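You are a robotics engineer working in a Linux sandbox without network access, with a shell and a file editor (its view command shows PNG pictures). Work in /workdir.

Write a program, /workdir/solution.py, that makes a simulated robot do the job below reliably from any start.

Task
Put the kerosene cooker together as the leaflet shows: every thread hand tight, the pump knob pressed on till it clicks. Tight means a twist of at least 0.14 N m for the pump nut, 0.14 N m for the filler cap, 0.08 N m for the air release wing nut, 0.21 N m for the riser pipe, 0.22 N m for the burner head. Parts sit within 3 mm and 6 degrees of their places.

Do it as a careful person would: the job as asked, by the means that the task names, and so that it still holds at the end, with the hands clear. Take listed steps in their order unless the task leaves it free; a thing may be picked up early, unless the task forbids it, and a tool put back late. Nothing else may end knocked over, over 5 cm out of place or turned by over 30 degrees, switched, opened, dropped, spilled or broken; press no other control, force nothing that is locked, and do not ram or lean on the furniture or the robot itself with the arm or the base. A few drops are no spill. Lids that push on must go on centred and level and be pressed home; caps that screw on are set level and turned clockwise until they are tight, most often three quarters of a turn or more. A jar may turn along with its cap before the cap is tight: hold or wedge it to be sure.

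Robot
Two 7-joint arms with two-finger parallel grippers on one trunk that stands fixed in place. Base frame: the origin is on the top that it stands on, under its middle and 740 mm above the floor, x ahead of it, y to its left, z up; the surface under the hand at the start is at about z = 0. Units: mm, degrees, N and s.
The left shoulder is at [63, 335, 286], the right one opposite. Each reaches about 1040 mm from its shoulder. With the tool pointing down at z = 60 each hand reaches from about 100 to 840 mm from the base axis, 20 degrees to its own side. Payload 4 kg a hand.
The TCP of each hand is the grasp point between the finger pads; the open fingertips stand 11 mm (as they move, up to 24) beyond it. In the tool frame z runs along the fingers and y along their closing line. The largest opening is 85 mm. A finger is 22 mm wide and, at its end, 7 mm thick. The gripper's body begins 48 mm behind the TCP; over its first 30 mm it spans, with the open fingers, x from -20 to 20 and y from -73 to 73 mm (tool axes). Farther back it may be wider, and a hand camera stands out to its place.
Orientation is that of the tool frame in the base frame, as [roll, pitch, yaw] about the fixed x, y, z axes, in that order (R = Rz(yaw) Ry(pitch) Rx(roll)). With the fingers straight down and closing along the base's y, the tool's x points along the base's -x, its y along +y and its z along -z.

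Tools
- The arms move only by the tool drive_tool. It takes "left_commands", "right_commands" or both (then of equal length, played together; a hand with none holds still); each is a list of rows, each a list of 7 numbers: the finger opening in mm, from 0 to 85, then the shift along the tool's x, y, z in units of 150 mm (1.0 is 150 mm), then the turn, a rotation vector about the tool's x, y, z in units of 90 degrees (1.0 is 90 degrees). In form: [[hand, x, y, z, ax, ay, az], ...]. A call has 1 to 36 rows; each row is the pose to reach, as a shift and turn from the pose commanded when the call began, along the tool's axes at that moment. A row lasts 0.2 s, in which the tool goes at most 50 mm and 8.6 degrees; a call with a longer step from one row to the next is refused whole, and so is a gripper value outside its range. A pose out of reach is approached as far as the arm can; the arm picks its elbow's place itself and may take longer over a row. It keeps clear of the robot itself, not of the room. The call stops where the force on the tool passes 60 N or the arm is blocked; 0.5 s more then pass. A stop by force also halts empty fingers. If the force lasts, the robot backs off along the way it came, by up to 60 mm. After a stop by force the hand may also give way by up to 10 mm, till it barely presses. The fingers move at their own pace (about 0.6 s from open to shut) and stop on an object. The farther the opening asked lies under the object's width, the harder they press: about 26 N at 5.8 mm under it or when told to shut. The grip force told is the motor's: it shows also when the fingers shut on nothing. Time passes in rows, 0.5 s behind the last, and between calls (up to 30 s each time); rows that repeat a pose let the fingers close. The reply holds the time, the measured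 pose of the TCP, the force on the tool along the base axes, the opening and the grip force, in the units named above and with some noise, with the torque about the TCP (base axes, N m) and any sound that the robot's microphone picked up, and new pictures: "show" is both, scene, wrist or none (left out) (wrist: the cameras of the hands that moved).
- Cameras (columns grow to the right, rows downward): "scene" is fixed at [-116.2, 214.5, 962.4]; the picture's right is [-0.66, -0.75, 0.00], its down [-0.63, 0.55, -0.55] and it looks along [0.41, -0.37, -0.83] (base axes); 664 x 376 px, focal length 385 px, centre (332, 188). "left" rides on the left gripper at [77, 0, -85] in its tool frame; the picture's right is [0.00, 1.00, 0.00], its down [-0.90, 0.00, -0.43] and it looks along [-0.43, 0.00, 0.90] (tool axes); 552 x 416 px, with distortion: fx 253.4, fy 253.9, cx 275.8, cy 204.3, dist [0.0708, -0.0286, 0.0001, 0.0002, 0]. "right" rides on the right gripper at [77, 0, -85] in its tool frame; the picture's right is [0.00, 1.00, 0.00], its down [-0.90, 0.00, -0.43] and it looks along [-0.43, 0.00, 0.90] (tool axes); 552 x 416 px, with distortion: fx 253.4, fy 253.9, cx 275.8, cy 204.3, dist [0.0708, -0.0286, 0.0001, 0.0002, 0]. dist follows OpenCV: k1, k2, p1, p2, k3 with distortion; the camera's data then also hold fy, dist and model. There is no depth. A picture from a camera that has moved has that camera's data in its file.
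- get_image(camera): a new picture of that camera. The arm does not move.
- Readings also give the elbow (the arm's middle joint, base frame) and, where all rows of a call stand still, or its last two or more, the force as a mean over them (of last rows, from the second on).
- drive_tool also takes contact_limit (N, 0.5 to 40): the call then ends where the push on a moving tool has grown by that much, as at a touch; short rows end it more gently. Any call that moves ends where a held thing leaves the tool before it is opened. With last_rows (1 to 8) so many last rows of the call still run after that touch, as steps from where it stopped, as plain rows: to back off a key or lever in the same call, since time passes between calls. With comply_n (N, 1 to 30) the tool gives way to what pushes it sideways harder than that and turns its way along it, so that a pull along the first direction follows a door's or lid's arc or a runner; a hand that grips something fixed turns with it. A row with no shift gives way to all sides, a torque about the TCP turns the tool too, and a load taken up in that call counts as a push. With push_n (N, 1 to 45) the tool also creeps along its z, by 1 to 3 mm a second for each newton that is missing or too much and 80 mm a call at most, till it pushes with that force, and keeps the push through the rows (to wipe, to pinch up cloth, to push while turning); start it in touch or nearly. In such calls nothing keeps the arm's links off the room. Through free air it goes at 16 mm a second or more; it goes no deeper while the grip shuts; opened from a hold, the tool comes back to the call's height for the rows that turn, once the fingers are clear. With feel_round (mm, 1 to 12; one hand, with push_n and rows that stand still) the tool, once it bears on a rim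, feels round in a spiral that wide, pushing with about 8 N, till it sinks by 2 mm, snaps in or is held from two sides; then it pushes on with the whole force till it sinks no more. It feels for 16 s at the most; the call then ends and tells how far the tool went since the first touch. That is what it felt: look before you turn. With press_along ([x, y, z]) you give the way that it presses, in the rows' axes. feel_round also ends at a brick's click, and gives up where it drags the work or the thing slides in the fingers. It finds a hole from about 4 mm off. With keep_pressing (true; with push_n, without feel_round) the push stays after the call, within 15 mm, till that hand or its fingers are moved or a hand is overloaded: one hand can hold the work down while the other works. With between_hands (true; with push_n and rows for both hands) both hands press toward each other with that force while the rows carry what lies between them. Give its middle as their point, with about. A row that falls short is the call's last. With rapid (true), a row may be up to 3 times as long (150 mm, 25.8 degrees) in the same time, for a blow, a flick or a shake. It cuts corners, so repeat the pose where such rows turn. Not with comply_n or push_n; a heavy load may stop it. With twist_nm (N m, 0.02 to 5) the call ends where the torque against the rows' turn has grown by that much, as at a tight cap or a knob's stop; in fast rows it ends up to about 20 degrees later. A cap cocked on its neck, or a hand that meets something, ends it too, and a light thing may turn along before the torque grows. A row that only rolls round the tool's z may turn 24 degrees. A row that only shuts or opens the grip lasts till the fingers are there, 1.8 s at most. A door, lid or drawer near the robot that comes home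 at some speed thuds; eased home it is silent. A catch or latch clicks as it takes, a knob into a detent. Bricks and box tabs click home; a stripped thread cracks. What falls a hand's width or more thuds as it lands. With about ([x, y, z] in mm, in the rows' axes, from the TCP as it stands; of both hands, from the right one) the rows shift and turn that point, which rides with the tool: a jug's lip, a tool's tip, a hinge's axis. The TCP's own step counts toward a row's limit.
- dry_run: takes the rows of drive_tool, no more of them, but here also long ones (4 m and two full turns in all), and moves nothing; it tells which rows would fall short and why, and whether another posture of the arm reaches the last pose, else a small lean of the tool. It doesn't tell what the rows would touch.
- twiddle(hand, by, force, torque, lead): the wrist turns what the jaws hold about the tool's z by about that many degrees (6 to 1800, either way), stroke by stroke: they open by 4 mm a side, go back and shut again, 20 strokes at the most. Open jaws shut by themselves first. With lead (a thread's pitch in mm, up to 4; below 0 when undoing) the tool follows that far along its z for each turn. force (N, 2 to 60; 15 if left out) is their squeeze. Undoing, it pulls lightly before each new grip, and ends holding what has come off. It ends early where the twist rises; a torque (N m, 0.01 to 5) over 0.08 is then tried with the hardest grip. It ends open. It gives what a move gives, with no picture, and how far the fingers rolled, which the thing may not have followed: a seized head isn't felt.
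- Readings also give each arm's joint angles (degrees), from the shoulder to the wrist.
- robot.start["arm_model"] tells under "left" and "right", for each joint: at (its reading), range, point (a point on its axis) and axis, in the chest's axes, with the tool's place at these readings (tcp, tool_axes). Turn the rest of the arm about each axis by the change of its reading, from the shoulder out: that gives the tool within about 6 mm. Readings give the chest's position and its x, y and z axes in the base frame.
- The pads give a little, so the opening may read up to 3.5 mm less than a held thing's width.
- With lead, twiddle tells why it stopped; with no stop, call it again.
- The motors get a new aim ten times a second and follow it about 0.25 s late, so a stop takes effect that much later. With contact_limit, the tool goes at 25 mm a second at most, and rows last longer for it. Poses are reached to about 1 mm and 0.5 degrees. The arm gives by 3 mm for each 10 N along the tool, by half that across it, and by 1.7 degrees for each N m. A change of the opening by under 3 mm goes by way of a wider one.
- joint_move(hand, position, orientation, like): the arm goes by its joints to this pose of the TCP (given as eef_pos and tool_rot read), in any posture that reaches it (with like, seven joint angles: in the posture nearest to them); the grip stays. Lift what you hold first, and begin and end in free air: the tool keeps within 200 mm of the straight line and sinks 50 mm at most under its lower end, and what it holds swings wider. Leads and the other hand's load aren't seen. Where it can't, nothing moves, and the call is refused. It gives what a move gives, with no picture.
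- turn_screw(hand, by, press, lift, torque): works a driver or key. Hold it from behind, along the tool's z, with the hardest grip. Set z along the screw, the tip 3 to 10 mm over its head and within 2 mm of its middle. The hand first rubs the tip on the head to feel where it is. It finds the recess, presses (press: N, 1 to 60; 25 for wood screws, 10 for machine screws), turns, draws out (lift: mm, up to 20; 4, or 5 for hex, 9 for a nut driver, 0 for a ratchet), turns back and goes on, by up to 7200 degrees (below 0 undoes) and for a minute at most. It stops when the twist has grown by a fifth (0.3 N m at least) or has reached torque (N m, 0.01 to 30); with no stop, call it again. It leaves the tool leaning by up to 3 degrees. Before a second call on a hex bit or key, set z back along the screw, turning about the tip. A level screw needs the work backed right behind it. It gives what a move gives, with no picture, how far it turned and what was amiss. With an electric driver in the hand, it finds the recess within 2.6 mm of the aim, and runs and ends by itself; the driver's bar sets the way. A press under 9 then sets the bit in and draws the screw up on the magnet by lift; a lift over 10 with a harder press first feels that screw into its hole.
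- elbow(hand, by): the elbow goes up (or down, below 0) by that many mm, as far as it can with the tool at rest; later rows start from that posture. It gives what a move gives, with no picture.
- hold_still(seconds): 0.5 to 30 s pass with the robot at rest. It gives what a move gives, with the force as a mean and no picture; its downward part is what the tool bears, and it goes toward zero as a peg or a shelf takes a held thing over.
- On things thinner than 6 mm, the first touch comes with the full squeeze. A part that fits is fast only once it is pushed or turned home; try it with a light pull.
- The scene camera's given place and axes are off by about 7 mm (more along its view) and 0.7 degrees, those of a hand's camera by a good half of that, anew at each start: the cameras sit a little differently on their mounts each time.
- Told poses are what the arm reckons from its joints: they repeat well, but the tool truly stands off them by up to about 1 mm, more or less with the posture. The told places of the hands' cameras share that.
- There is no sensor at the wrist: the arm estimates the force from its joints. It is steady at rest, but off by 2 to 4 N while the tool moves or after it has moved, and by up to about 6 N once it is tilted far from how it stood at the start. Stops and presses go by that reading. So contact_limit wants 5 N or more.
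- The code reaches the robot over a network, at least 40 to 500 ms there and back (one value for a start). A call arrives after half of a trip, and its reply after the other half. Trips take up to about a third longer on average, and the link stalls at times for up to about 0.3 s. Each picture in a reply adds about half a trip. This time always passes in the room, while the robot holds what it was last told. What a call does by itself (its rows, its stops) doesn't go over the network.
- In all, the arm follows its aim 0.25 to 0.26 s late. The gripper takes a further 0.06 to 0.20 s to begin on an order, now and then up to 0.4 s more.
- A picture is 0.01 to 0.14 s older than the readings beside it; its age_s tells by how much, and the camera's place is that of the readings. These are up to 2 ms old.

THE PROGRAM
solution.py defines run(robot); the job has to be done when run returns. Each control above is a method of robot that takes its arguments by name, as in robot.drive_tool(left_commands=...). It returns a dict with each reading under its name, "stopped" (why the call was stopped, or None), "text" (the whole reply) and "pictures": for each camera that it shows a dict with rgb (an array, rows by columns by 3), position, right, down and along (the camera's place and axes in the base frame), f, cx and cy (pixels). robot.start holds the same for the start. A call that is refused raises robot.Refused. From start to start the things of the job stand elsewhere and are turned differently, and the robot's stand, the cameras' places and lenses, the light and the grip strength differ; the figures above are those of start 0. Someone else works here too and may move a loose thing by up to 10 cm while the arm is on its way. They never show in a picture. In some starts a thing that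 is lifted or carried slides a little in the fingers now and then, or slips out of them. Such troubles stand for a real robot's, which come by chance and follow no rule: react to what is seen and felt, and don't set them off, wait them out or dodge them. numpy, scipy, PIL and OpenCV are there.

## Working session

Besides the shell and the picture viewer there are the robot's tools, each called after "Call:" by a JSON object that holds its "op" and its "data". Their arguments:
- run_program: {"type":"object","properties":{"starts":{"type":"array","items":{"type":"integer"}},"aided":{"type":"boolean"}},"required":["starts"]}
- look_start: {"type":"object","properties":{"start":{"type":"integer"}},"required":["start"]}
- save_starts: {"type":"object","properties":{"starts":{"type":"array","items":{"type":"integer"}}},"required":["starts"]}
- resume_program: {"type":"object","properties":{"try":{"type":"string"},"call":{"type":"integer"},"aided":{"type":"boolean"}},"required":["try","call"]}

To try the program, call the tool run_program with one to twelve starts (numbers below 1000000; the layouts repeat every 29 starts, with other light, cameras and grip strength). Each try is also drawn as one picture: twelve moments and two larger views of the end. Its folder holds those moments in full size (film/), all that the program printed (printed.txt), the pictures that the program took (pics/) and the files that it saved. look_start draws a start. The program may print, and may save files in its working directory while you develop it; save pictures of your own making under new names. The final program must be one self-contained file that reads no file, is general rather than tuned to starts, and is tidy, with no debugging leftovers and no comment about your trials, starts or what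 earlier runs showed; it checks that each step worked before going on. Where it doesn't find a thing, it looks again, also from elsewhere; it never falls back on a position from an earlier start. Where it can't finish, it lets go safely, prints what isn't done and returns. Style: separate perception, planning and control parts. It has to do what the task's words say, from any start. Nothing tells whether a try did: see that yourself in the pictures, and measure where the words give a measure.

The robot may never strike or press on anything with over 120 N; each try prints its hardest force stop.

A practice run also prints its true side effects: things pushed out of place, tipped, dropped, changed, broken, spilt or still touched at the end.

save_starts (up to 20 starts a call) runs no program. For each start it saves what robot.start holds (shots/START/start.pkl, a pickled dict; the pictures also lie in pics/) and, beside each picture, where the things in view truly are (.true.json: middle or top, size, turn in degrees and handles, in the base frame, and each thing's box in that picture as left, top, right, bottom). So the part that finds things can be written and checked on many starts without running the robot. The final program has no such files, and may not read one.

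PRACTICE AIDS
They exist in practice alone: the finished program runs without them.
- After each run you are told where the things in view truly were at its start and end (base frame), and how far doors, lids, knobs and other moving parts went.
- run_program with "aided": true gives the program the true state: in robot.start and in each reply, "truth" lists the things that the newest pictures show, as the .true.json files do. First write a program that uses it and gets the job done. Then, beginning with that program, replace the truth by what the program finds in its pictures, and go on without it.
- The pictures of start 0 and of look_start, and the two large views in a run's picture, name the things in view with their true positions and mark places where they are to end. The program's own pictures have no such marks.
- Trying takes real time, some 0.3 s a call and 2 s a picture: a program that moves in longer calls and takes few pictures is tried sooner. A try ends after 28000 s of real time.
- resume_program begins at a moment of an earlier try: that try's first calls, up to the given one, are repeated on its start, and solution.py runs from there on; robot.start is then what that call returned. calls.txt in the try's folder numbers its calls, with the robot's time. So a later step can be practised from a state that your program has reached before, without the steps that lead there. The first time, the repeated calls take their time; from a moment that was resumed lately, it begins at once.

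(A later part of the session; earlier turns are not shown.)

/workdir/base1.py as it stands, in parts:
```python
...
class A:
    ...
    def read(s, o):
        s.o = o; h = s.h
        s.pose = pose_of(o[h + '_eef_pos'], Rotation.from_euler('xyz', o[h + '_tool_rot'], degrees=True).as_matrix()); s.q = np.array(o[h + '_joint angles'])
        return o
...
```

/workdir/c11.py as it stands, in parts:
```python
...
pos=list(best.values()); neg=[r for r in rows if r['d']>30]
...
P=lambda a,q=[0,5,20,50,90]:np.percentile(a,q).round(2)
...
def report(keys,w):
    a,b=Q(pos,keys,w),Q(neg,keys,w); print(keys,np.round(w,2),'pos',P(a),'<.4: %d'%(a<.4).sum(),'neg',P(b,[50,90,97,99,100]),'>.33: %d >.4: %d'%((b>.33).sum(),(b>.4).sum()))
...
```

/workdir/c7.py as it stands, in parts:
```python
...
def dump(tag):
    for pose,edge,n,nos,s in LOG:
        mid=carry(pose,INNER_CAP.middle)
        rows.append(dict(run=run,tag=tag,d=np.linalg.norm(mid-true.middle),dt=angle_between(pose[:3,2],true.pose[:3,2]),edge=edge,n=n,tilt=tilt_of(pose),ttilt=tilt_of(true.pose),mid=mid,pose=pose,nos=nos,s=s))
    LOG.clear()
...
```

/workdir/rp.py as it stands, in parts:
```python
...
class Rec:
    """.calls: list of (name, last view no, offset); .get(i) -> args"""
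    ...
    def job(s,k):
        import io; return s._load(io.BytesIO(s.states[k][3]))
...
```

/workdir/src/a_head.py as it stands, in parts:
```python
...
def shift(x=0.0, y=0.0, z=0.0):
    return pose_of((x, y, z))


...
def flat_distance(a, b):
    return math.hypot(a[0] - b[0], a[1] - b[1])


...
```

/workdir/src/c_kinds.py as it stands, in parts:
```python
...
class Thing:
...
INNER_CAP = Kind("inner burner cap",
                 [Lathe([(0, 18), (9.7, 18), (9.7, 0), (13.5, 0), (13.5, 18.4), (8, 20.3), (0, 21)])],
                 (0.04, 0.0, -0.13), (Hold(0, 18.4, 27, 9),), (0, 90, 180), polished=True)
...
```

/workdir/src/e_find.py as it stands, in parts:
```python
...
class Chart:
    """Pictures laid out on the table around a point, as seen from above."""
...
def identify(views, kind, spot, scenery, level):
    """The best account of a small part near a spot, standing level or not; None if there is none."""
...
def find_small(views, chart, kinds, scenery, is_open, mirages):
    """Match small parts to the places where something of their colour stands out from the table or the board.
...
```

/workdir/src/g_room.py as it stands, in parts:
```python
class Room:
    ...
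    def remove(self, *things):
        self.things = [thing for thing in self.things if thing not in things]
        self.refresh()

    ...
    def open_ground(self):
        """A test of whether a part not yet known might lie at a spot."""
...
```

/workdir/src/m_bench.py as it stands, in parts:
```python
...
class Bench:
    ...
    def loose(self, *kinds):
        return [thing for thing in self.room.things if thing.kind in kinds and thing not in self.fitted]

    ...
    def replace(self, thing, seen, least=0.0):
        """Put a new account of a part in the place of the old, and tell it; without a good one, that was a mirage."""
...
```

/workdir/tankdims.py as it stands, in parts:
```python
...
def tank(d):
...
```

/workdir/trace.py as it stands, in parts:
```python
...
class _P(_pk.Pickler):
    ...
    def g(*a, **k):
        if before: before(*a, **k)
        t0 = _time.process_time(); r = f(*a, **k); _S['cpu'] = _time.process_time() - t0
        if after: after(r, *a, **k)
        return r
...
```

View /tmp/v.png

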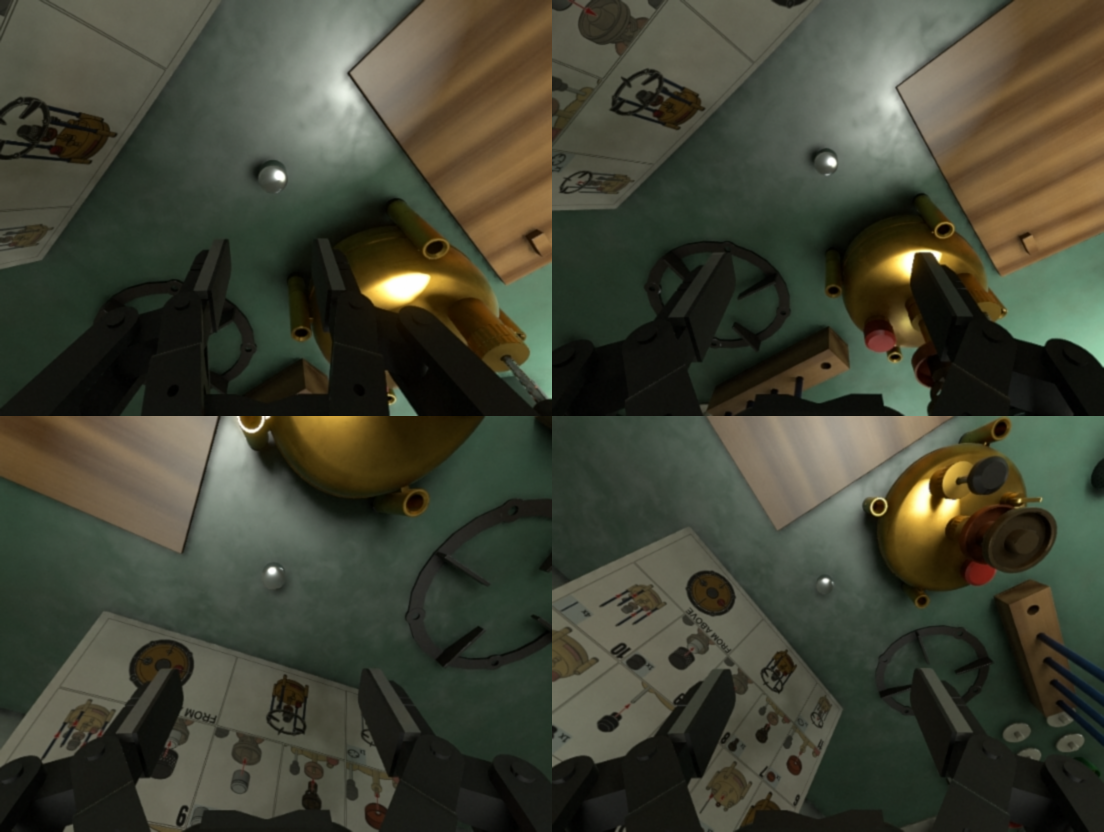

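```bash
cd /workdir; for f in c7 c10 c11 c12; do echo "## $f"; cat $f.py; done; ls tmp | head -80; cat c13new.log
```

```text
## c7
exec(open('rp.py').read())
import sys,glob,os,re
LOG=[]; _rf=refine
def samples(view,kind,pose):
    (points, normals), eye, body = [values[::2] for values in kind.skin], carry(inverse(pose), view.eye), [(kind.solids, np.eye(4))]
    sight = unit(eye - points); facing = (sight * normals).sum(1, keepdims=True)
    vis=(facing[:, 0] > 0.2)& ~hidden(points + 0.3 * normals, eye, body); up=((2 * facing * normals - sight) @ pose[2, :3])[vis]
    inner=((points[:,:2]*normals[:,:2]).sum(1)<-1)|((normals[:,2]<-0.9)&(points[:,2]>5))
    rim, outward = contour(view, kind.solids, pose, spacing=2)[:2]
    halo = rim + (2 + 2 * np.linalg.norm(eye) / view.focal[0]) * outward
    halo = halo[~hidden(halo + 40 * unit(halo - eye), eye, body)]
    f=lambda c:(lambda px:np.float32(np.c_[sample(view.colour,px),sample(view.rgb,px).min(1),view.shows(px)]))(view.project(carry(pose,c)))
    return f(points[vis]),up,facing[vis,0],f(halo),np.linalg.norm(eye),inner[vis]
def refine(views,kind,*a,**o):
    pose,fit=_rf(views,kind,*a,**o); edge=fit.support*fit.count/(fit.count+15)
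    if kind is INNER_CAP and fit.count>20 and edge>0.22: LOG.append((pose,edge,fit.count,[v.no for v in views],[samples(v,kind,pose) for v in views]))
    return pose,fit
def dump(tag):
    for pose,edge,n,nos,s in LOG:
        mid=carry(pose,INNER_CAP.middle)
        rows.append(dict(run=run,tag=tag,d=np.linalg.norm(mid-true.middle),dt=angle_between(pose[:3,2],true.pose[:3,2]),edge=edge,n=n,tilt=tilt_of(pose),ttilt=tilt_of(true.pose),mid=mid,pose=pose,nos=nos,s=s))
    LOG.clear()
for run in sys.argv[1:]:
  try:
    log=open(f'runs/{run}/log.txt').read(); R=Rec(run); rows=[]; b=R.job(0).bench; room=b.room
    V=lambda n:R.view(n,b.arms[R.raw[n][2]=='right'].lens.mount.tolist(),b.arms[R.raw[n][2]=='right'].lens.table.tolist())
    part=log[log.index('== inner'):]; m=re.search('lifted',part)
    if m: last=int(re.findall(r'find_again v(\d+)',part[:m.start()])[-1]); true=find_again(*R.args('find_again',last))
    else: true=b.loose(INNER_CAP)[0]; last=71
    LOG.clear(); first=min(R.nos('find_again')); views=[V(n) for n in range(first)]
    early=b.likeliest_loose(INNER_CAP); moved=early and np.linalg.norm(early.middle-true.middle)>6 and early.quality>0.45
    if moved: true=early; last=first
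    room.remove(*b.loose(INNER_CAP)); og=room.open_ground(); away=lambda s:og(s) and flat_distance(s,true.middle)>40
    find_small(views,Chart(views,b.tank.middle,700),[INNER_CAP],room.things,away,[]); dump('far')
    for lv in (0,1): identify(views,INNER_CAP,true.middle,room.things,lv)
    dump('far')
    near=[]
    for n in range(first,last+1):
        v=V(n); px=v.project(true.middle[None]+lattice([-15,15],[-15,15],[0])); loc=carry(inverse(v.pose),true.middle)
        if loc[2]>0.75*np.linalg.norm(loc) and v.shows(px).all() and np.linalg.norm(loc)<300 and not hidden(true.middle[None],v.eye,[t.body for t in room.things]).any(): near.append(v)
    sets=[[v] for v in near[-8:]]+([near[-2:]] if len(near)>1 else [])+([near[:3]] if len(near)>2 else [])
    for vs in sets:
        for lv in (0,1): identify(vs,INNER_CAP,true.middle,room.things,lv)
        dump('near')
    # near negatives
    nos=sorted(set(R.nos('find_again'))); pairs=[(a,c) for a,c in zip(nos,nos[1:]) if c==a+1 and c<last-2]
    for a,c in pairs[::max(1,len(pairs)//4)][:4]:
        vs=[V(a),V(c)]; mid=vs[0].on_plane(np.array([[276,200.]]),0)[0]
        find_small(vs,Chart(vs,mid,170),[INNER_CAP],room.things,away,[]); dump('near')
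    for no in nos:
        vs,thing,sc=R.args('find_again',no)
        if thing.kind is INNER_CAP and flat_distance(thing.middle,true.middle)>40 and no<last: find_again(vs,thing,sc); dump('near')
    pickle.dump(rows,open(f'tmp/c7_{run}.pkl','wb')); print(run,len(rows),len(near),true.middle,round(tilt_of(true.pose)),'moved' if moved else '',flush=True)
  except Exception as e:
    import traceback; print(run,'ERR',traceback.format_exc()[-300:],flush=True)
## c10
exec(open('c9.py').read().replace("__name__=='__main__'","0"))
exec(open('rp.py').read().split('\n',2)[2])
exec(open('c8.py').read().split('\n',3)[3].split("if __name__")[0])
old=lambda r:r['edge']*np.clip(0.2+1.35*r['f']['old'],0.2,1.15)
simple=lambda r:r['edge']*r['f']['grey2']*(1-r['f']['dark'])
ims=[]; seen=[]; Rs={}
for r in sorted(neg,key=lambda r:-simple(r)):
    key=(r['run'],tuple((r['mid']/25).round()[:2]),r['tag'])
    if key in seen: continue
    seen.append(key)
    if r['run'] not in Rs: R=Rec(r['run']); Rs[r['run']]=R,R.job(0).bench
    R,b=Rs[r['run']]; im=crop(R,b,r['nos'][0],r['pose']); f=r['f']
    cv2.putText(im,f"{r['run'][-3:]} {r['tag']} e{r['edge']:.2f} o{old(r):.2f}",(2,12),0,0.45,(0,255,255),1)
    cv2.putText(im,f"{r['mid'][:2].round()} t{r['tilt']:.0f}",(2,178),0,0.45,(0,255,255),1)
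    cv2.putText(im,f"c{f['clutter']:.2f} g{f['glint']:.2f} h{f['hi']:.2f}",(2,194),0,0.45,(0,255,255),1); ims.append(im)
    if len(ims)==56: break
cv2.imwrite('/tmp/v.png',grid(ims,8))
## c11
exec(open('pre.py').read())
import glob,sys
from scipy.optimize import minimize
rows=[r for f in sorted(glob.glob('tmp/c7_*.pkl')) for r in pickle.load(open(f,'rb'))]
def feats(s):
    ins,up,facing,halo,dist,inner=s
    mir=ins[(up>0.25)&(ins[:,4]>0.5)]; halo=halo[halo[:,4]>0.5]
    if len(mir)<5 or len(halo)<4: return None
    g=np.median(halo[:,:3],axis=0)
    grey=np.exp(-0.5*(np.linalg.norm(mir[:,:2],axis=1)/0.16)**2)
    tc=contrast(mir[:,:2],g[:2]); fc=contrast(mir[:,:3],g,(0.08,0.08,0.3))
    clutter=np.minimum(contrast(halo[:,:2],g[:2]),contrast(halo[:,:2],WOOD[:2])+0.1).mean()
    m=np.median(mir[:,:3],axis=0)
    # the surroundings look like the part itself: it is a piece of something larger
    same=(1-contrast(halo[:,:3],m,(0.06,0.06,0.2))).mean()
    glint=np.percentile(mir[:,2],97)-m[2]; gmax=mir[:,2].max()-m[2]
    return dict(old=(grey*tc).mean()-clutter,grey=grey.mean(),gtc=(grey*tc).mean(),gfc=(grey*fc).mean(),clutter=clutter,same=same,glint=min(glint,0.5),gmax=min(gmax,0.5),
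        std=min(mir[:,2].std(),0.2),shade=abs(m[2]+0.1),white=(mir[:,3]>235).mean())
for r in rows:
    f=[x for x in map(feats,r['s']) if x]; r['f']={k:np.mean([x[k] for x in f]) for k in f[0]} if f else None
rows=[r for r in rows if r['f']]
best={}
for r in rows:
    if r['d']<4 and r['dt']<15:
        k=(r['run'],r['tag'],tuple(r['nos']))
        if k not in best or r['edge']>best[k]['edge']: best[k]=r
pos=list(best.values()); neg=[r for r in rows if r['d']>30]
print(len(pos),len(neg),len({r['run'] for r in rows}))
P=lambda a,q=[0,5,20,50,90]:np.percentile(a,q).round(2)
def Q(rs,keys,w): return np.array([r['edge'] for r in rs])*np.clip(w[0]+np.array([[r['f'][k] for k in keys] for r in rs])@w[1:],0.2,1.15)
def report(keys,w):
    a,b=Q(pos,keys,w),Q(neg,keys,w); print(keys,np.round(w,2),'pos',P(a),'<.4: %d'%(a<.4).sum(),'neg',P(b,[50,90,97,99,100]),'>.33: %d >.4: %d'%((b>.33).sum(),(b>.4).sum()))
report(['old'],np.array([.2,1.35]))
for keys in (['gtc','clutter'],['gtc','clutter','glint'],['gfc','clutter','glint'],['grey','same','glint'],['grey','same','gmax'],['grey','same','std'],['gfc','same','glint'],['gfc','same'],['grey','same'],['grey','same','glint','shade'],['grey','same','glint','clutter'],['gtc','same','glint','clutter','shade']):
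    E=[np.array([r['edge'] for r in rs]) for rs in (pos,neg)]; F=[np.array([[r['f'][k] for k in keys] for r in rs]) for rs in (pos,neg)]
    def loss(w):
        a,b=(e*np.clip(w[0]+f@w[1:],0.2,1.15) for e,f in zip(E,F))
        return (np.maximum(0,0.52-a)**2).mean()+3*(np.maximum(0,b-0.24)**2).mean()
    w=min((minimize(loss,np.r_[s,[{'clutter':-1,'same':-1,'shade':-.3}.get(k,.6) for k in keys]],method='Nelder-Mead',options=dict(maxiter=3000)) for s in (0,0.3)),key=lambda o:o.fun)
    print('%.4f'%w.fun,end=' '); report(keys,w.x)
## c12
src=open('c11.py').read().split("report(['old']")[0]
src=src.replace("ins,up,facing,halo,dist,inner=s","ins,up,facing,halo,dist=s[:5]")
exec(src)
def mk(w):
    return lambda r:r['edge']*np.clip(w[0]*r['f']['grey']**2*(1-w[1]*r['f']['same'])*(1-w[2]*r['f']['clutter'])*(1+w[3]*r['f']['glint'])*(1-w[4]*r['f']['shade']),0.2,1.15)
keys=['grey','same','glint','clutter','shade']
E=[np.array([r['edge'] for r in rs]) for rs in (pos,neg)]; F=[np.array([[r['f'][k] for k in keys] for r in rs]) for rs in (pos,neg)]
def show(name,fn,w0):
    def loss(w):
        a,b=(e*np.clip(fn(w,f.T),0.2,1.15) for e,f in zip(E,F)); return (np.maximum(0,0.52-a)**2).mean()+3*(np.maximum(0,b-0.24)**2).mean()
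    o=minimize(loss,w0,method='Nelder-Mead',options=dict(maxiter=4000)); a,b=(e*np.clip(fn(o.x,f.T),0.2,1.15) for e,f in zip(E,F))
    print(name,'%.4f'%o.fun,o.x.round(2),'pos',P(a),'<.4: %d'%(a<.4).sum(),'neg',P(b,[50,90,97,99,100]),'>.33: %d >.4: %d'%((b>.33).sum(),(b>.4).sum())); return a,b
show('lin5',lambda w,f:w[0]+w[1:]@f,[-.6,2.4,-3.5,.3,-1.2,-.4])
a,b=show('lin4',lambda w,f:w[0]+w[1:]@f[:4],[-.6,2.4,-3.5,.3,-1.2])
show('mul',lambda w,f:w[0]*f[0]**2*(1-w[1]*f[1])*(1+w[2]*f[2])*(1-w[3]*f[3]),[1.4,2,.5,.8])
show('mul1',lambda w,f:w[0]*f[0]*(1-w[1]*f[1]+w[2]*f[2]-w[3]*f[3]),[1.4,2,.5,.8])
for q,r in sorted(zip(b,neg),key=lambda e:-e[0])[:24]: print('N %.2f'%q,r['run'],r['tag'],r['nos'],r['mid'].round(),round(r['tilt']),'e%.2f n%d'%(r['edge'],r['n']),{k:round(float(r['f'][k]),2) for k in keys})
for q,r in sorted(zip(a,pos),key=lambda e:e[0])[:14]: print('P %.2f'%q,r['run'],r['tag'],r['nos'],r['mid'].round(),round(r['tilt']),'e%.2f n%d'%(r['edge'],r['n']),{k:round(float(r['f'][k]),2) for k in keys})
print()
show('noglint',lambda w,f:w[0]+w[1:]@f[[0,1,3,4]],[-.6,2.4,-3.5,-1.2,-.5])
show('fixed',lambda w,f:w[0]+w[1]*(f[0]-1.6*f[1]-0.5*f[3]-0.3*f[4]),[-.5,2.5])
show('fixed2',lambda w,f:w[0]+w[1]*(f[0]-1.5*f[1]-0.5*f[3]-0.3*f[4]+0.2*f[2]),[-.5,2.5])
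a.png
a.txt
b.png
b.txt
c.png
c7_019_start3.pkl
c7_019_start7.pkl
c7_020_start16.pkl
c7_020_start17.pkl
c7_020_start7.pkl
c7_022_start36.pkl
c7_024_start56.pkl
c7_024_start63.pkl
c7_024_start64.pkl
c7_024_start68.pkl
c7_024_start72.pkl
c7_024_start81.pkl
c7_024_start84.pkl
c7_024_start86.pkl
c7_025_start100.pkl
c7_025_start101.pkl
c7_025_start102.pkl
c7_025_start103.pkl
c7_025_start104.pkl
c7_025_start105.pkl
c7_025_start106.pkl
c7_025_start107.pkl
c7_025_start108.pkl
c7_025_start109.pkl
c7_025_start110.pkl
c7_025_start111.pkl
cal7.pkl
d_view_old.py
f1.pkl
h5a.txt
h5b.txt
log.txt
m.png
m1.png
m2.png
p7a.txt
p7b.txt
ps.txt
r7.txt
r_new.pkl
r_old.pkl
rec.pkl
sol_pre.py
019_start3 t90 | q0.36 BAD(d4 t29) | ghost 0.27 | q0.64 q0.67 q0.38 BAD(d4 t91) q0.36 BAD(d6 t0) q0.54 q0.55 BAD(d2 t92) q0.49 BAD(d4 t28) q0.52
019_start7 t91 | q0.72 | ghost 0.25 | q0.70 q0.72 q0.74 q0.62 q0.76
020_start16 t27 | q0.52 | ghost 0.31 | q0.50 q0.60 q0.55 q0.54 q0.57
020_start17 t88 | q0.67 | ghost - | q0.70 q0.36 BAD(d7 t89) q0.68 q0.58 q0.63 q0.67 q0.40 BAD(d4 t88) q0.36
020_start7 t85 | q0.73 | ghost 0.27 | q0.69 q0.71 q0.63 q0.72 q0.49 q0.60 q0.76
022_start36 t87 | q0.61 | ghost - | q0.44 q0.67 q0.57 q0.60 q0.55 q0.53
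024_start56 t90 | q0.45 | ghost - | q0.55 q0.48 q0.51 BAD(d3 t88) q0.47 BAD(d4 t90) q0.42 q0.43 q0.41 q0.37
024_start63 t0 | q0.58 | ghost - | q0.63 q0.47 q0.46 q0.66 q0.43 q0.55 q0.42 q0.47
024_start64 t0 | q0.68 | ghost - | q0.43 q0.62 q0.65 q0.60 q0.64
024_start68 t0 | q0.39 BAD(d1 t180) | ghost - | q0.49 q0.47 q0.56 q0.40 q0.53 q0.54 q0.54 q0.57
024_start72 t0 | q0.66 | ghost - | q0.48 q0.41 q0.43 q0.32 q0.42 q0.54 q0.55 q0.63
024_start81 t0 | q0.52 | ghost - | q0.58 q0.62 q0.60 q0.62 q0.59 q0.66
024_start84 t0 | q0.64 | ghost 0.28 | q0.65 q0.62 q0.63 q0.61 q0.59 q0.57 q0.54 q0.58
024_start86 t0 | q0.59 | ghost - | q0.62 q0.56 q0.63 q0.66 q0.64 q0.67 q0.63 q0.71
025_start100 t0 | q0.52 | ghost - | q0.70 q0.59 q0.49 q0.44 q0.63 q0.75
025_start101 t0 | q0.59 | ghost - | q0.35 q0.38 q0.55 q0.46 q0.44 q0.46 q0.43 q0.43
025_start102 t0 | q0.75 | ghost - | q0.64 q0.66 q0.55 q0.51 q0.61 q0.51
025_start103 t26 | q0.52 | ghost - | q0.45 q0.53 q0.46
025_start104 t97 | q0.35 BAD(d3 t87) | ghost - | q0.61 q0.55 BAD(d3 t86) q0.34 BAD(d3 t85) q0.58 BAD(d4 t88) q0.67 BAD(d4 t88) q0.60 BAD(d2 t88) q0.54 q0.59
025_start105 t0 | q0.74 | ghost - | q0.71 q0.79
025_start106 t0 | q0.65 | ghost - | q0.64 q0.69 q0.57 q0.58
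025_start107 t0 | q0.74 | ghost - | q0.61 q0.62
025_start108 t0 | q0.54 | ghost 0.29 | q0.45 q0.45 q0.32 BAD(d5 t92) q0.42 q0.48
025_start109 t0 | q0.53 | ghost - | q0.52 q0.49 q0.55 q0.42 q0.43 q0.49 q0.48
025_start110 t0 | q0.69 | ghost - | q0.57 q0.65 q0.74
025_start111 t0 | q0.66 | ghost 0.29 | q0.47 q0.55 q0.57 q0.56 q0.57 q0.57 q0.56 q0.68
```

```bash
cd /workdir; cat > c14.py <<'E'
src=open('c7.py').read().split("for run in sys.argv")[0]; exec(src)
run='028_start104'; R=Rec(run); rows=[]; b=R.job(9).bench; room=b.room; room.remove(*b.loose(INNER_CAP))
true=Thing(INNER_CAP,shift(499.3,-9.8,0)); V=R.view; og=room.open_ground(); away=lambda s:og(s) and flat_distance(s,true.middle)>40
def lv(vs,tag):
    for l in (0,1): identify(vs,INNER_CAP,true.middle,room.things,l)
    dump(tag)
for ns in ([88],[89],[90],[89,90],[88,89],[88,89,90]): lv([V(n) for n in ns],'near')
for ns in (range(89,96),range(91,96),range(91,94)): lv([V(n) for n in ns],'far')
vs=[V(n) for n in range(89,max(R.raw)+1)]
find_small(vs,Chart(vs,b.tank.middle,700),[INNER_CAP],room.things,away,[]); dump('far')
for r in rows: r['run']='glare'
pickle.dump(rows,open('tmp/c7_glare.pkl','wb')); print(len(rows))
E
python c14.py
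cat > c15.py <<'E'
src=open('c11.py').read().split("report(['old']")[0]
src=src.replace("ins,up,facing,halo,dist,inner=s","ins,up,facing,halo,dist=s[:5]").replace("return dict(","""al=ins[ins[:,4]>0.5]
    return dict(peak=np.clip(al[:,2].max()-np.percentile(halo[:,2],90),0,0.8),peakm=np.clip(mir[:,2].max()-np.percentile(halo[:,2],90),0,0.8),peak2=np.clip(np.percentile(mir[:,2],95)-halo[:,2].max(),0,0.6),
    mpeak=np.clip(mir[:,2].max()-max(np.percentile(halo[:,2],90),m[2]),0,0.6),green=np.clip(g[0],0,0.1),""")
exec(src)
keys=list(pos[0]['f'])
for k in keys: print('%8s'%k,'pos',P([r['f'][k] for r in pos]),'glare',P([r['f'][k] for r in pos if r['run']=='glare'],[0,50,100]),'neg',P([r['f'][k] for r in neg if r['edge']>0.4],[10,50,80,95,100]))
E=[np.array([r['edge'] for r in rs]) for rs in (pos,neg)]; F=[{k:np.array([r['f'][k] for r in rs]) for k in keys} for rs in (pos,neg)]
G=np.array([r['run']=='glare' for r in pos])
def show(name,fn,w0):
    def loss(w):
        a,b=(e*np.clip(fn(w,f),0.2,1.15) for e,f in zip(E,F)); return (np.maximum(0,0.52-a)**2).mean()+3*(np.maximum(0,b-0.24)**2).mean()
    o=minimize(loss,w0,method='Nelder-Mead',options=dict(maxiter=4000)); a,b=(e*np.clip(fn(o.x,f),0.2,1.15) for e,f in zip(E,F))
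    print(name,'%.4f'%o.fun,o.x.round(2),'pos',P(a),'<.4: %d'%(a<.4).sum(),'neg',P(b,[50,90,97,99,100]),'>.33: %d >.4: %d'%((b>.33).sum(),(b>.4).sum()),'glare',a[G].round(2)); return a,b
if __name__=='__main__':
  show('now',lambda w,f:-.5+2.7*(f['grey']-1.6*f['same']-.5*f['clutter']-.3*f['shade'])+0*w[0],[0])
  for k in ('glint','gmax','peak','peakm','peak2','mpeak','std'):
    show('lin '+k,lambda w,f:w[0]+w[1]*(f['grey']-w[2]*f['same']-w[3]*f['clutter']-w[4]*f['shade']+w[5]*f[k]),[-.5,2.7,1.6,.5,.3,.2])
    show('mul '+k,lambda w,f:w[0]+w[1]*(f['grey']-w[2]*f['same']*(1-w[5]*f[k])-w[3]*f['clutter']-w[4]*f['shade']),[-.5,2.7,1.6,.5,.3,1])
E
python c15.py
```

```text
83
231 1717 27
    peak pos [0.   0.18 0.45 0.66 0.8 ] glare [0.7 0.8 0.8] neg [0.   0.18 0.4  0.8  0.8 ]
   peakm pos [0.   0.08 0.41 0.64 0.8 ] glare [0.7 0.8 0.8] neg [0.   0.13 0.34 0.8  0.8 ]
   peak2 pos [0.   0.02 0.35 0.53 0.6 ] glare [0.57 0.6  0.6 ] neg [0.   0.   0.08 0.59 0.6 ]
   mpeak pos [0.   0.05 0.37 0.58 0.6 ] glare [0.58 0.6  0.6 ] neg [0.   0.1  0.26 0.6  0.6 ]
   green pos [0.  0.  0.  0.1 0.1] glare [0.03 0.06 0.07] neg [0.  0.1 0.1 0.1 0.1]
     old pos [0.12 0.27 0.44 0.6  0.74] glare [0.12 0.19 0.28] neg [-0.34  0.09  0.29  0.41  0.78]
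    grey pos [0.82 0.89 0.92 0.94 0.96] glare [0.95 0.95 0.96] neg [0.03 0.7  0.9  0.97 0.98]
     gtc pos [0.24 0.52 0.7  0.8  0.87] glare [0.24 0.32 0.42] neg [0.02 0.49 0.69 0.8  0.91]
     gfc pos [0.46 0.62 0.75 0.82 0.88] glare [0.46 0.5  0.52] neg [0.03 0.53 0.73 0.85 0.92]
 clutter pos [0.03 0.05 0.1  0.17 0.4 ] glare [0.03 0.13 0.29] neg [0.18 0.37 0.52 0.63 0.88]
    same pos [0.01 0.03 0.05 0.07 0.17] glare [0.32 0.39 0.5 ] neg [0.03 0.14 0.24 0.34 0.46]
   glint pos [0.04 0.11 0.47 0.5  0.5 ] glare [0.5 0.5 0.5] neg [0.04 0.18 0.37 0.5  0.5 ]
    gmax pos [0.05 0.16 0.49 0.5  0.5 ] glare [0.5 0.5 0.5] neg [0.05 0.23 0.39 0.5  0.5 ]
     std pos [0.04 0.09 0.2  0.2  0.2 ] glare [0.2 0.2 0.2] neg [0.07 0.16 0.2  0.2  0.2 ]
   shade pos [0.   0.01 0.06 0.11 0.31] glare [0.04 0.07 0.15] neg [0.04 0.21 0.52 0.74 1.2 ]
   white pos [0.   0.   0.   0.04 0.14] glare [0.02 0.06 0.08] neg [0.   0.   0.   0.08 0.74]
now 0.0092 [0.] pos [0.1  0.38 0.46 0.58 0.71] <.4: 16 neg [0.06 0.22 0.3  0.36 0.79] >.33: 27 >.4: 11 glare [0.12 0.17 0.1  0.16 0.11 0.11 0.12 0.11]
lin glint 0.0052 [-0.93  2.45  0.68  0.35  0.17  0.12] pos [0.31 0.39 0.46 0.57 0.68] <.4: 13 neg [0.07 0.26 0.33 0.37 0.68] >.33: 48 >.4: 11 glare [0.39 0.44 0.39 0.46 0.42 0.41 0.47 0.33]
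mul glint 0.0046 [-0.66  2.38  1.99  0.36  0.25  1.3 ] pos [0.32 0.39 0.47 0.58 0.69] <.4: 14 neg [0.06 0.23 0.32 0.37 0.68] >.33: 41 >.4: 7 glare [0.41 0.47 0.41 0.49 0.44 0.44 0.5  0.35]
lin gmax 0.0053 [-0.9   2.43  0.67  0.36  0.18  0.1 ] pos [0.32 0.39 0.46 0.57 0.68] <.4: 12 neg [0.07 0.26 0.33 0.38 0.68] >.33: 50 >.4: 11 glare [0.38 0.43 0.38 0.45 0.41 0.41 0.47 0.33]
mul gmax 0.0049 [-0.53  2.18  2.04  0.38  0.23  1.29] pos [0.32 0.39 0.46 0.58 0.68] <.4: 13 neg [0.06 0.24 0.32 0.37 0.67] >.33: 46 >.4: 8 glare [0.4  0.45 0.4  0.48 0.43 0.42 0.48 0.35]
lin peak 0.0052 [-0.96  2.52  0.67  0.37  0.16  0.08] pos [0.34 0.39 0.46 0.57 0.68] <.4: 13 neg [0.07 0.26 0.33 0.37 0.73] >.33: 48 >.4: 10 glare [0.39 0.44 0.4  0.47 0.43 0.42 0.47 0.35]
mul peak 0.0047 [-0.57  2.47  1.73  0.48  0.23  0.71] pos [0.35 0.41 0.47 0.57 0.69] <.4: 11 neg [0.06 0.24 0.32 0.37 0.79] >.33: 43 >.4: 10 glare [0.42 0.49 0.44 0.51 0.47 0.45 0.47 0.39]
lin peakm 0.0051 [-0.96  2.52  0.68  0.37  0.17  0.08] pos [0.34 0.4  0.46 0.57 0.68] <.4: 13 neg [0.07 0.25 0.33 0.37 0.73] >.33: 46 >.4: 10 glare [0.4  0.45 0.4  0.47 0.43 0.42 0.48 0.34]
mul peakm 0.0046 [-0.55  2.48  1.72  0.48  0.25  0.7 ] pos [0.35 0.41 0.47 0.58 0.69] <.4: 11 neg [0.06 0.23 0.32 0.37 0.79] >.33: 43 >.4: 11 glare [0.42 0.49 0.44 0.51 0.47 0.45 0.47 0.39]
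lin peak2 0.0047 [-0.97  2.55  0.73  0.38  0.18  0.15] pos [0.34 0.4  0.47 0.58 0.69] <.4: 13 neg [0.06 0.24 0.32 0.37 0.69] >.33: 42 >.4: 10 glare [0.41 0.46 0.41 0.49 0.44 0.44 0.49 0.35]
mul peak2 0.0041 [-0.38  2.33  2.01  0.5   0.29  0.98] pos [0.35 0.41 0.48 0.59 0.7 ] <.4: 9 neg [0.06 0.2  0.31 0.37 0.79] >.33: 40 >.4: 11 glare [0.44 0.51 0.45 0.53 0.48 0.48 0.52 0.39]
lin mpeak 0.0051 [-0.95  2.49  0.68  0.36  0.16  0.11] pos [0.32 0.39 0.46 0.57 0.68] <.4: 14 neg [0.07 0.25 0.32 0.37 0.69] >.33: 47 >.4: 10 glare [0.39 0.44 0.39 0.46 0.42 0.42 0.48 0.34]
mul mpeak 0.0046 [-0.63  2.31  1.66  0.37  0.21  0.99] pos [0.33 0.39 0.47 0.57 0.68] <.4: 12 neg [0.06 0.23 0.32 0.36 0.71] >.33: 43 >.4: 8 glare [0.42 0.47 0.42 0.49 0.45 0.45 0.49 0.37]
lin std 0.0052 [-1.18  2.65  0.63  0.32  0.17  0.41] pos [0.31 0.39 0.46 0.57 0.68] <.4: 12 neg [0.07 0.25 0.33 0.37 0.64] >.33: 49 >.4: 9 glare [0.39 0.44 0.39 0.46 0.42 0.41 0.47 0.33]
mul std 0.0044 [-1.17  3.07  2.42  0.32  0.25  3.71] pos [0.32 0.4  0.47 0.59 0.71] <.4: 12 neg [0.06 0.22 0.32 0.37 0.63] >.33: 47 >.4: 7 glare [0.42 0.48 0.42 0.5  0.45 0.44 0.51 0.34]
```

```bash
cd /workdir; cat > c16.py <<'E'
exec(open('c15.py').read().split("if __name__")[0].replace("for k in keys: print","for k in []: print"))
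a0,b0=show('now',lambda w,f:-.5+2.7*(f['grey']-1.6*f['same']-.5*f['clutter']-.3*f['shade'])+0*w[0],[0])
for s,o,A in ((2.33,-.38,2),(2.5,-.5,2),(2.6,-.6,2),(2.6,-.55,2),(2.5,-.5,2.2)):
  a,b=show('fix',lambda w,f:o+s*(f['grey']-A*f['same']*(1-f['peak2'])-.5*f['clutter']-.3*f['shade'])+0*w[0],[0])
a,b=show('fix',lambda w,f:-.5+2.5*(f['grey']-2*f['same']*(1-f['peak2'])-.5*f['clutter']-.3*f['shade'])+0*w[0],[0])
for i in np.argsort(-b)[:30]:
    r=neg[i]; print('N %.2f (%.2f)'%(b[i],b0[i]),r['run'],r['tag'],r['nos'],r['mid'].round(),round(r['tilt']),'e%.2f n%d'%(r['edge'],r['n']),{k:round(float(r['f'][k]),2) for k in ('grey','same','peak2','clutter','shade')})
E
python c16.py
```

```text
231 1717 27
now 0.0092 [0.] pos [0.1  0.38 0.46 0.58 0.71] <.4: 16 neg [0.06 0.22 0.3  0.36 0.79] >.33: 27 >.4: 11 glare [0.12 0.17 0.1  0.16 0.11 0.11 0.12 0.11]
fix 0.0041 [0.] pos [0.35 0.41 0.48 0.59 0.7 ] <.4: 9 neg [0.06 0.2  0.31 0.38 0.79] >.33: 41 >.4: 10 glare [0.45 0.52 0.47 0.54 0.5  0.5  0.53 0.4 ]
fix 0.0041 [0.] pos [0.34 0.4  0.48 0.58 0.7 ] <.4: 12 neg [0.06 0.18 0.31 0.37 0.79] >.33: 36 >.4: 10 glare [0.43 0.51 0.45 0.52 0.48 0.48 0.51 0.39]
fix 0.0044 [0.] pos [0.32 0.39 0.47 0.57 0.69] <.4: 14 neg [0.06 0.16 0.29 0.35 0.78] >.33: 31 >.4: 7 glare [0.41 0.48 0.43 0.5  0.45 0.46 0.49 0.36]
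fix 0.0041 [0.] pos [0.35 0.4  0.48 0.59 0.7 ] <.4: 11 neg [0.06 0.18 0.31 0.37 0.79] >.33: 38 >.4: 10 glare [0.43 0.51 0.45 0.53 0.48 0.48 0.52 0.39]
fix 0.0044 [0.] pos [0.32 0.39 0.47 0.58 0.69] <.4: 15 neg [0.06 0.16 0.29 0.36 0.78] >.33: 33 >.4: 6 glare [0.4  0.47 0.41 0.48 0.44 0.44 0.46 0.33]
fix 0.0041 [0.] pos [0.34 0.4  0.48 0.58 0.7 ] <.4: 12 neg [0.06 0.18 0.31 0.37 0.79] >.33: 36 >.4: 10 glare [0.43 0.51 0.45 0.52 0.48 0.48 0.51 0.39]
N 0.79 (0.79) 025_start111 near [66] [ 171. -224.   22.] 82 e0.68 n85 {'grey': 0.88, 'same': 0.06, 'peak2': 0.0, 'clutter': 0.05, 'shade': 0.23}
N 0.48 (0.48) 020_start7 near [77] [209. 285.  14.] 88 e0.42 n46 {'grey': 0.95, 'same': 0.03, 'peak2': 0.6, 'clutter': 0.07, 'shade': 0.74}
N 0.45 (0.43) 019_start3 far [9, 8, 0] [503. 354.  13.] 90 e0.39 n87 {'grey': 0.93, 'same': 0.14, 'peak2': 0.44, 'clutter': 0.2, 'shade': 0.06}
N 0.44 (0.42) 020_start16 far [7, 16, 8, 9] [501. 406.  13.] 87 e0.39 n126 {'grey': 0.95, 'same': 0.14, 'peak2': 0.6, 'clutter': 0.26, 'shade': 0.03}
N 0.44 (0.44) 024_start63 near [41] [404. 219.  13.] 90 e0.38 n71 {'grey': 0.96, 'same': 0.04, 'peak2': 0.06, 'clutter': 0.07, 'shade': 0.54}
N 0.43 (0.43) 020_start7 near [94] [453. 241.  14.] 87 e0.62 n114 {'grey': 0.86, 'same': 0.16, 'peak2': 0.32, 'clutter': 0.28, 'shade': 0.08}
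N 0.41 (0.41) 025_start108 far [9, 6, 8, 11] [ 996. -156.   14.] 93 e0.36 n84 {'grey': 0.98, 'same': 0.11, 'peak2': 0.16, 'clutter': 0.17, 'shade': 0.02}
N 0.41 (0.32) 020_start7 near [90] [451. 209.  10.] 0 e0.43 n69 {'grey': 0.96, 'same': 0.15, 'peak2': 0.6, 'clutter': 0.32, 'shade': 0.34}
N 0.40 (0.35) 025_start111 far [14, 0, 18, 16] [501. 656.  13.] 88 e0.37 n126 {'grey': 0.97, 'same': 0.16, 'peak2': 0.5, 'clutter': 0.27, 'shade': 0.11}
N 0.40 (0.40) 025_start108 far [9, 6, 8, 11] [ 996. -155.   14.] 89 e0.35 n80 {'grey': 0.98, 'same': 0.12, 'peak2': 0.15, 'clutter': 0.2, 'shade': 0.01}
N 0.39 (0.38) 019_start3 far [9, 8, 0] [503. 356.  14.] 88 e0.34 n86 {'grey': 0.91, 'same': 0.13, 'peak2': 0.59, 'clutter': 0.21, 'shade': 0.04}
N 0.38 (0.40) 020_start7 near [77] [206. 286.  14.] 87 e0.40 n47 {'grey': 0.87, 'same': 0.03, 'peak2': 0.6, 'clutter': 0.08, 'shade': 0.75}
N 0.38 (0.36) 025_start103 far [15, 8, 7, 6] [501. 405.  13.] 90 e0.33 n137 {'grey': 0.95, 'same': 0.14, 'peak2': 0.54, 'clutter': 0.23, 'shade': 0.06}
N 0.37 (0.30) 020_start16 far [7, 16, 8, 9] [500. 409.  13.] 93 e0.33 n180 {'grey': 0.95, 'same': 0.17, 'peak2': 0.6, 'clutter': 0.29, 'shade': 0.06}
N 0.37 (0.32) 025_start103 far [15, 8, 7, 6] [502. 403.  13.] 86 e0.33 n140 {'grey': 0.93, 'same': 0.15, 'peak2': 0.59, 'clutter': 0.24, 'shade': 0.07}
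N 0.37 (0.43) 025_start108 far [9, 6, 8, 11] [ 996. -160.   14.] 94 e0.37 n91 {'grey': 0.95, 'same': 0.14, 'peak2': 0.11, 'clutter': 0.15, 'shade': 0.06}
N 0.37 (0.33) 020_start7 near [90] [454. 207.  14.] 90 e0.39 n119 {'grey': 0.95, 'same': 0.12, 'peak2': 0.55, 'clutter': 0.24, 'shade': 0.5}
N 0.37 (0.28) 020_start7 near [90] [451. 210.  10.] 180 e0.39 n118 {'grey': 0.97, 'same': 0.16, 'peak2': 0.6, 'clutter': 0.32, 'shade': 0.34}
N 0.37 (0.30) 019_start7 near [134] [454. 211.  14.] 87 e0.43 n105 {'grey': 0.97, 'same': 0.12, 'peak2': 0.6, 'clutter': 0.48, 'shade': 0.31}
N 0.36 (0.34) 019_start7 near [115] [462. 219.  14.] 89 e0.33 n67 {'grey': 0.95, 'same': 0.09, 'peak2': 0.6, 'clutter': 0.26, 'shade': 0.36}
N 0.36 (0.27) 019_start7 near [114] [451. 208.  14.] 90 e0.42 n95 {'grey': 0.98, 'same': 0.15, 'peak2': 0.6, 'clutter': 0.55, 'shade': 0.15}
N 0.35 (0.32) 020_start16 far [7, 16, 8, 9] [500. 409.  10.] 0 e0.35 n123 {'grey': 0.95, 'same': 0.17, 'peak2': 0.43, 'clutter': 0.28, 'shade': 0.04}
N 0.35 (0.32) 019_start7 near [134] [453. 212.  13.] 89 e0.38 n105 {'grey': 0.97, 'same': 0.09, 'peak2': 0.6, 'clutter': 0.44, 'shade': 0.36}
N 0.35 (0.28) 020_start7 near [91, 90] [451. 207.  14.] 88 e0.40 n185 {'grey': 0.97, 'same': 0.14, 'peak2': 0.6, 'clutter': 0.43, 'shade': 0.31}
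N 0.35 (0.27) 020_start7 near [91, 90] [451. 210.  10.] 0 e0.41 n137 {'grey': 0.97, 'same': 0.15, 'peak2': 0.59, 'clutter': 0.45, 'shade': 0.27}
N 0.35 (0.21) 019_start7 near [158] [453. 208.  13.] 90 e0.45 n68 {'grey': 0.98, 'same': 0.2, 'peak2': 0.58, 'clutter': 0.6, 'shade': 0.02}
N 0.35 (0.27) 025_start110 far [13, 11, 6, 17] [500. 459.  13.] 94 e0.36 n181 {'grey': 0.94, 'same': 0.17, 'peak2': 0.56, 'clutter': 0.34, 'shade': 0.12}
N 0.35 (0.30) 019_start7 near [127] [451. 210.  13.] 91 e0.39 n95 {'grey': 0.97, 'same': 0.11, 'peak2': 0.6, 'clutter': 0.51, 'shade': 0.23}
N 0.35 (0.31) 025_start100 far [10, 9, 6, 7] [502. 355.  13.] 90 e0.30 n131 {'grey': 0.95, 'same': 0.13, 'peak2': 0.6, 'clutter': 0.25, 'shade': 0.17}
N 0.35 (0.34) 025_start103 far [15, 8, 7, 6] [501. 406.  13.] 91 e0.30 n160 {'grey': 0.95, 'same': 0.14, 'peak2': 0.54, 'clutter': 0.2, 'shade': 0.07}
```

```bash
cd /workdir; sed -n '/== filler/,$p' runs/028_start125/log.txt | cut -c1-260 | head -40; cat src/f_kin.py; grep -n "" runs/028_start125/calls.txt | tail -5; ls runs/028_start125
```

```text
 450.2 #153 == filler cap cpu 69 mem 322 04:14:43
 450.2 #153   plan ('L', np.float64(4.0), 'lean 0', None) 1.4s
 450.2 #153 SETBACK the left arm refused a move (it found no way there; nothing moved) None call<swing<follow<travel<approach<take
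 457.1 #154   went left [ 170.5 -272.6  146.8] 1 tres 0.0 [ 94.  52.  35.  61. -28.  75.  -3.]
 458.9 #156   find_again v41 iller cap q0.66 n112 [ 170.  -273.1    8.5] t0.0 moved [-0.4 -0.5  0. ]  0.4s
 458.9 #156   followed iller cap q0.66 n112 [ 170.  -273.1    8.5] t0.0 1
 463.8 #157 SHORT ["row 2 (row 2: the arm would meet the robot's body; short by 17.0 mm and 0.0 degrees)"] [ 56.8  64.7 -62.1  61.6  54.   80.5 -48.7]
 463.8 #157 SETBACK the left arm fell short of its aim None drive<glide<take
 463.8 #157   plan ('L', np.float64(5.9), 'lean 0', None) 1.8s
 466.4 #158 SHORT ['row 1 (row 1: the arm would meet the other arm; short by 15.0 mm and 0.0 degrees)'] [ 56.8  63.3 -62.3  60.7  52.9  82.  -47.9]
 466.4 #158 SETBACK the left arm fell short of its aim None drive<glide<lift_elbow<travel<approach<take
 466.4 #158   plan ('L', np.float64(7.6), 'lean 0', None) 3.4s
 470.5 #159 SHORT ['row 1 (row 1: the arm would meet the other arm; short by 34.0 mm and 0.0 degrees)'] [ 56.9  63.4 -62.3  60.6  52.9  82.  -47.9]
 470.5 #159 SETBACK the left arm fell short of its aim None drive<glide<lift_elbow<travel<approach<take
 470.5 #159   plan ('R', np.float64(8.9), 'lean 35', (array([ 590., -430.,    0.]), 0)) 4.0s
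 475.3 #160 SHORT ['row 1 (row 1: the arm would meet the other arm; short by 34.0 mm and 0.0 degrees)'] [ 56.9  63.4 -62.3  60.6  52.9  82.  -47.9]
 475.3 #160 SETBACK the left arm fell short of its aim None drive<glide<lift_elbow<make_way<travel<approach<ta
 475.3 #160   plan ('L', np.float64(9.8), 'lean 0', None) 4.4s
 480.4 #161 SHORT ['row 1 (row 1: the arm would meet the other arm; short by 34.0 mm and 0.0 degrees)'] [ 56.9  63.4 -62.3  60.6  52.9  82.  -47.9]
 480.4 #161 SETBACK the left arm fell short of its aim None drive<glide<lift_elbow<travel<approach<take
 480.4 #161   plan ('R', np.float64(10.2), 'lean 35', (array([ 590., -430.,    0.]), 0)) 3.7s
 484.9 #162 SHORT ['row 1 (row 1: the arm would meet the other arm; short by 34.0 mm and 0.0 degrees)'] [ 56.9  63.4 -62.3  60.6  52.9  82.  -47.9]
 484.9 #162 SETBACK the left arm fell short of its aim None drive<glide<lift_elbow<make_way<travel<approach<ta
 484.9 #162   plan ('L', np.float64(11.7), 'lean 0', None) 4.3s
 490.1 #163 SHORT ['row 1 (row 1: the arm would meet the other arm; short by 34.0 mm and 0.0 degrees)'] [ 56.9  63.4 -62.3  60.6  52.9  82.  -47.9]
 490.1 #163 SETBACK the left arm fell short of its aim None drive<glide<lift_elbow<travel<approach<take
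 490.1 #163   plan ('R', np.float64(12.3), 'lean 35', (array([ 590., -430.,    0.]), 0)) 4.3s
 495.2 #164 SHORT ['row 1 (row 1: the arm would meet the other arm; short by 34.0 mm and 0.0 degrees)'] [ 56.9  63.4 -62.3  60.6  52.9  82.  -47.9]
 495.2 #164 SETBACK the left arm fell short of its aim None drive<glide<lift_elbow<make_way<travel<approach<ta
 495.2 #164   plan ('L', np.float64(13.5), 'lean 0', None) 4.2s
 500.1 #165 SHORT ['row 1 (row 1: the arm would meet the other arm; short by 34.0 mm and 0.0 degrees)'] [ 56.9  63.4 -62.3  60.6  52.9  82.  -47.9]
 500.1 #165 SETBACK the left arm fell short of its aim None drive<glide<lift_elbow<travel<approach<take
 500.1 #165   plan ('R', np.float64(13.7), 'lean 35', (array([ 590., -430.,    0.]), 0)) 4.7s
 505.6 #166 SHORT ['row 1 (row 1: the arm would meet the other arm; short by 34.0 mm and 0.0 degrees)'] [ 56.9  63.4 -62.3  60.6  52.9  82.  -47.9]
 505.6 #166 SETBACK the left arm fell short of its aim None drive<glide<lift_elbow<make_way<travel<approach<ta
 505.6 #166   plan ('L', np.float64(15.1), 'lean 0', None) 4.4s
 510.8 #167 SHORT ['row 1 (row 1: the arm would meet the other arm; short by 34.0 mm and 0.0 degrees)'] [ 56.9  63.4 -62.3  60.6  52.9  82.  -47.9]
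 510.8 #167 SETBACK the left arm fell short of its aim None drive<glide<lift_elbow<travel<approach<take
 510.8 #167   plan ('R', np.float64(15.5), 'lean 35', (array([ 590., -430.,    0.]), 0)) 5.3s
 516.9 #168 SHORT ['row 1 (row 1: the arm would meet the other arm; short by 34.0 mm and 0.0 degrees)'] [ 56.9  63.4 -62.3  60.6  52.9  82.  -47.9]


# =============================================================================
# Planning: the arms, the room, and ways through it
# =============================================================================


class Linkage:
    """The kinematics of one arm: a shoulder, an elbow and a wrist, with the elbow kept on top."""

    MARGINS = np.array([5, 5, 5, 5, 8, 4, 8])

    def __init__(self, model, chest):
        points, axes = np.array(model["point"]) + chest, unit(model["axis"])
        tool = pose_of(np.array(model["tcp"]) + chest, Rotation.from_matrix(np.array(model["tool_axes"]).T).as_matrix())
        self.shoulder = np.array([*points[0, :2], points[1, 2]])
        self.foot = self.shoulder * [1, 1, 0]
        self.upper, self.fore = np.linalg.norm(points[3] - points[1]), np.linalg.norm(points[5] - points[3])
        self.hand = np.linalg.norm(tool[:3, 3] - points[5])
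        self.low, self.high = np.array(model["range"]).T + np.outer([1, -1], self.MARGINS)
        self.signs, reached = np.zeros(7), np.eye(4)
        for k, (axis, angle) in enumerate(zip(axes, model["at"])):
            own = Y if k % 2 else Z
            self.signs[k] = np.sign(axis @ reached[:3, :3] @ own)
            reached = reached @ turn(own, self.signs[k] * angle)
        self.flange = reached[:3, :3].T @ tool[:3, :3]

    def solve(self, pose):
        """The joint angles for a pose of the tool, or None."""
        reach = pose[:3, 3] - self.hand * pose[:3, 2] - self.shoulder
        length, out = np.linalg.norm(reach), math.hypot(reach[0], reach[1])
        bend = (length ** 2 - self.upper ** 2 - self.fore ** 2) / (2 * self.upper * self.fore)
        if abs(bend) > 0.97 or out < 90:
            return None
        bend, swing = math.acos(bend), math.atan2(reach[1], reach[0])
        crook = math.atan2(self.fore * math.sin(bend), self.upper + self.fore * math.cos(bend))
        lean = math.atan2(out, reach[2]) - crook
        (c, s), (cp, sp) = (math.cos(swing), math.sin(swing)), (math.cos(lean + bend), math.sin(lean + bend))
        rest = np.array([[c * cp, s * cp, -sp], [-s, c, 0], [c * sp, s * sp, cp]]) @ pose[:3, :3] @ self.flange.T
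        side = 1 if rest[0, 2] > -0.3 * abs(rest[1, 2]) else -1
        joints = self.signs * np.degrees([
            swing, lean, 0, bend, math.atan2(side * rest[1, 2], side * rest[0, 2]),
            side * math.acos(np.clip(rest[2, 2], -1, 1)), math.atan2(side * rest[2, 1], -side * rest[2, 0])])
        return joints if (joints >= self.low).all() and (joints <= self.high).all() else None

    def bones(self, joints):
        """The shoulder, elbow and wrist, and the pose of the tool."""
        reached, points = pose_of(self.shoulder), []
        for k, (angle, length) in enumerate(zip(self.signs * joints, (0, self.upper, 0, self.fore, 0, self.hand, 0))):
            reached = reached @ turn(Y if k % 2 else Z, angle) @ shift(z=length)
            points.append(reached[:3, 3])
        return np.array(points[0:5:2]), reached @ pose_of(axes=self.flange)
172:172 543.8 s drive_tool
173:173 552.2 s drive_tool
174:174 560.1 s drive_tool
175:175 569.3 s drive_tool
176:176 577.1 s drive_tool
calls.txt
film
film.png
log.txt
pics
printed.txt
rec.pkl
solution.py
```

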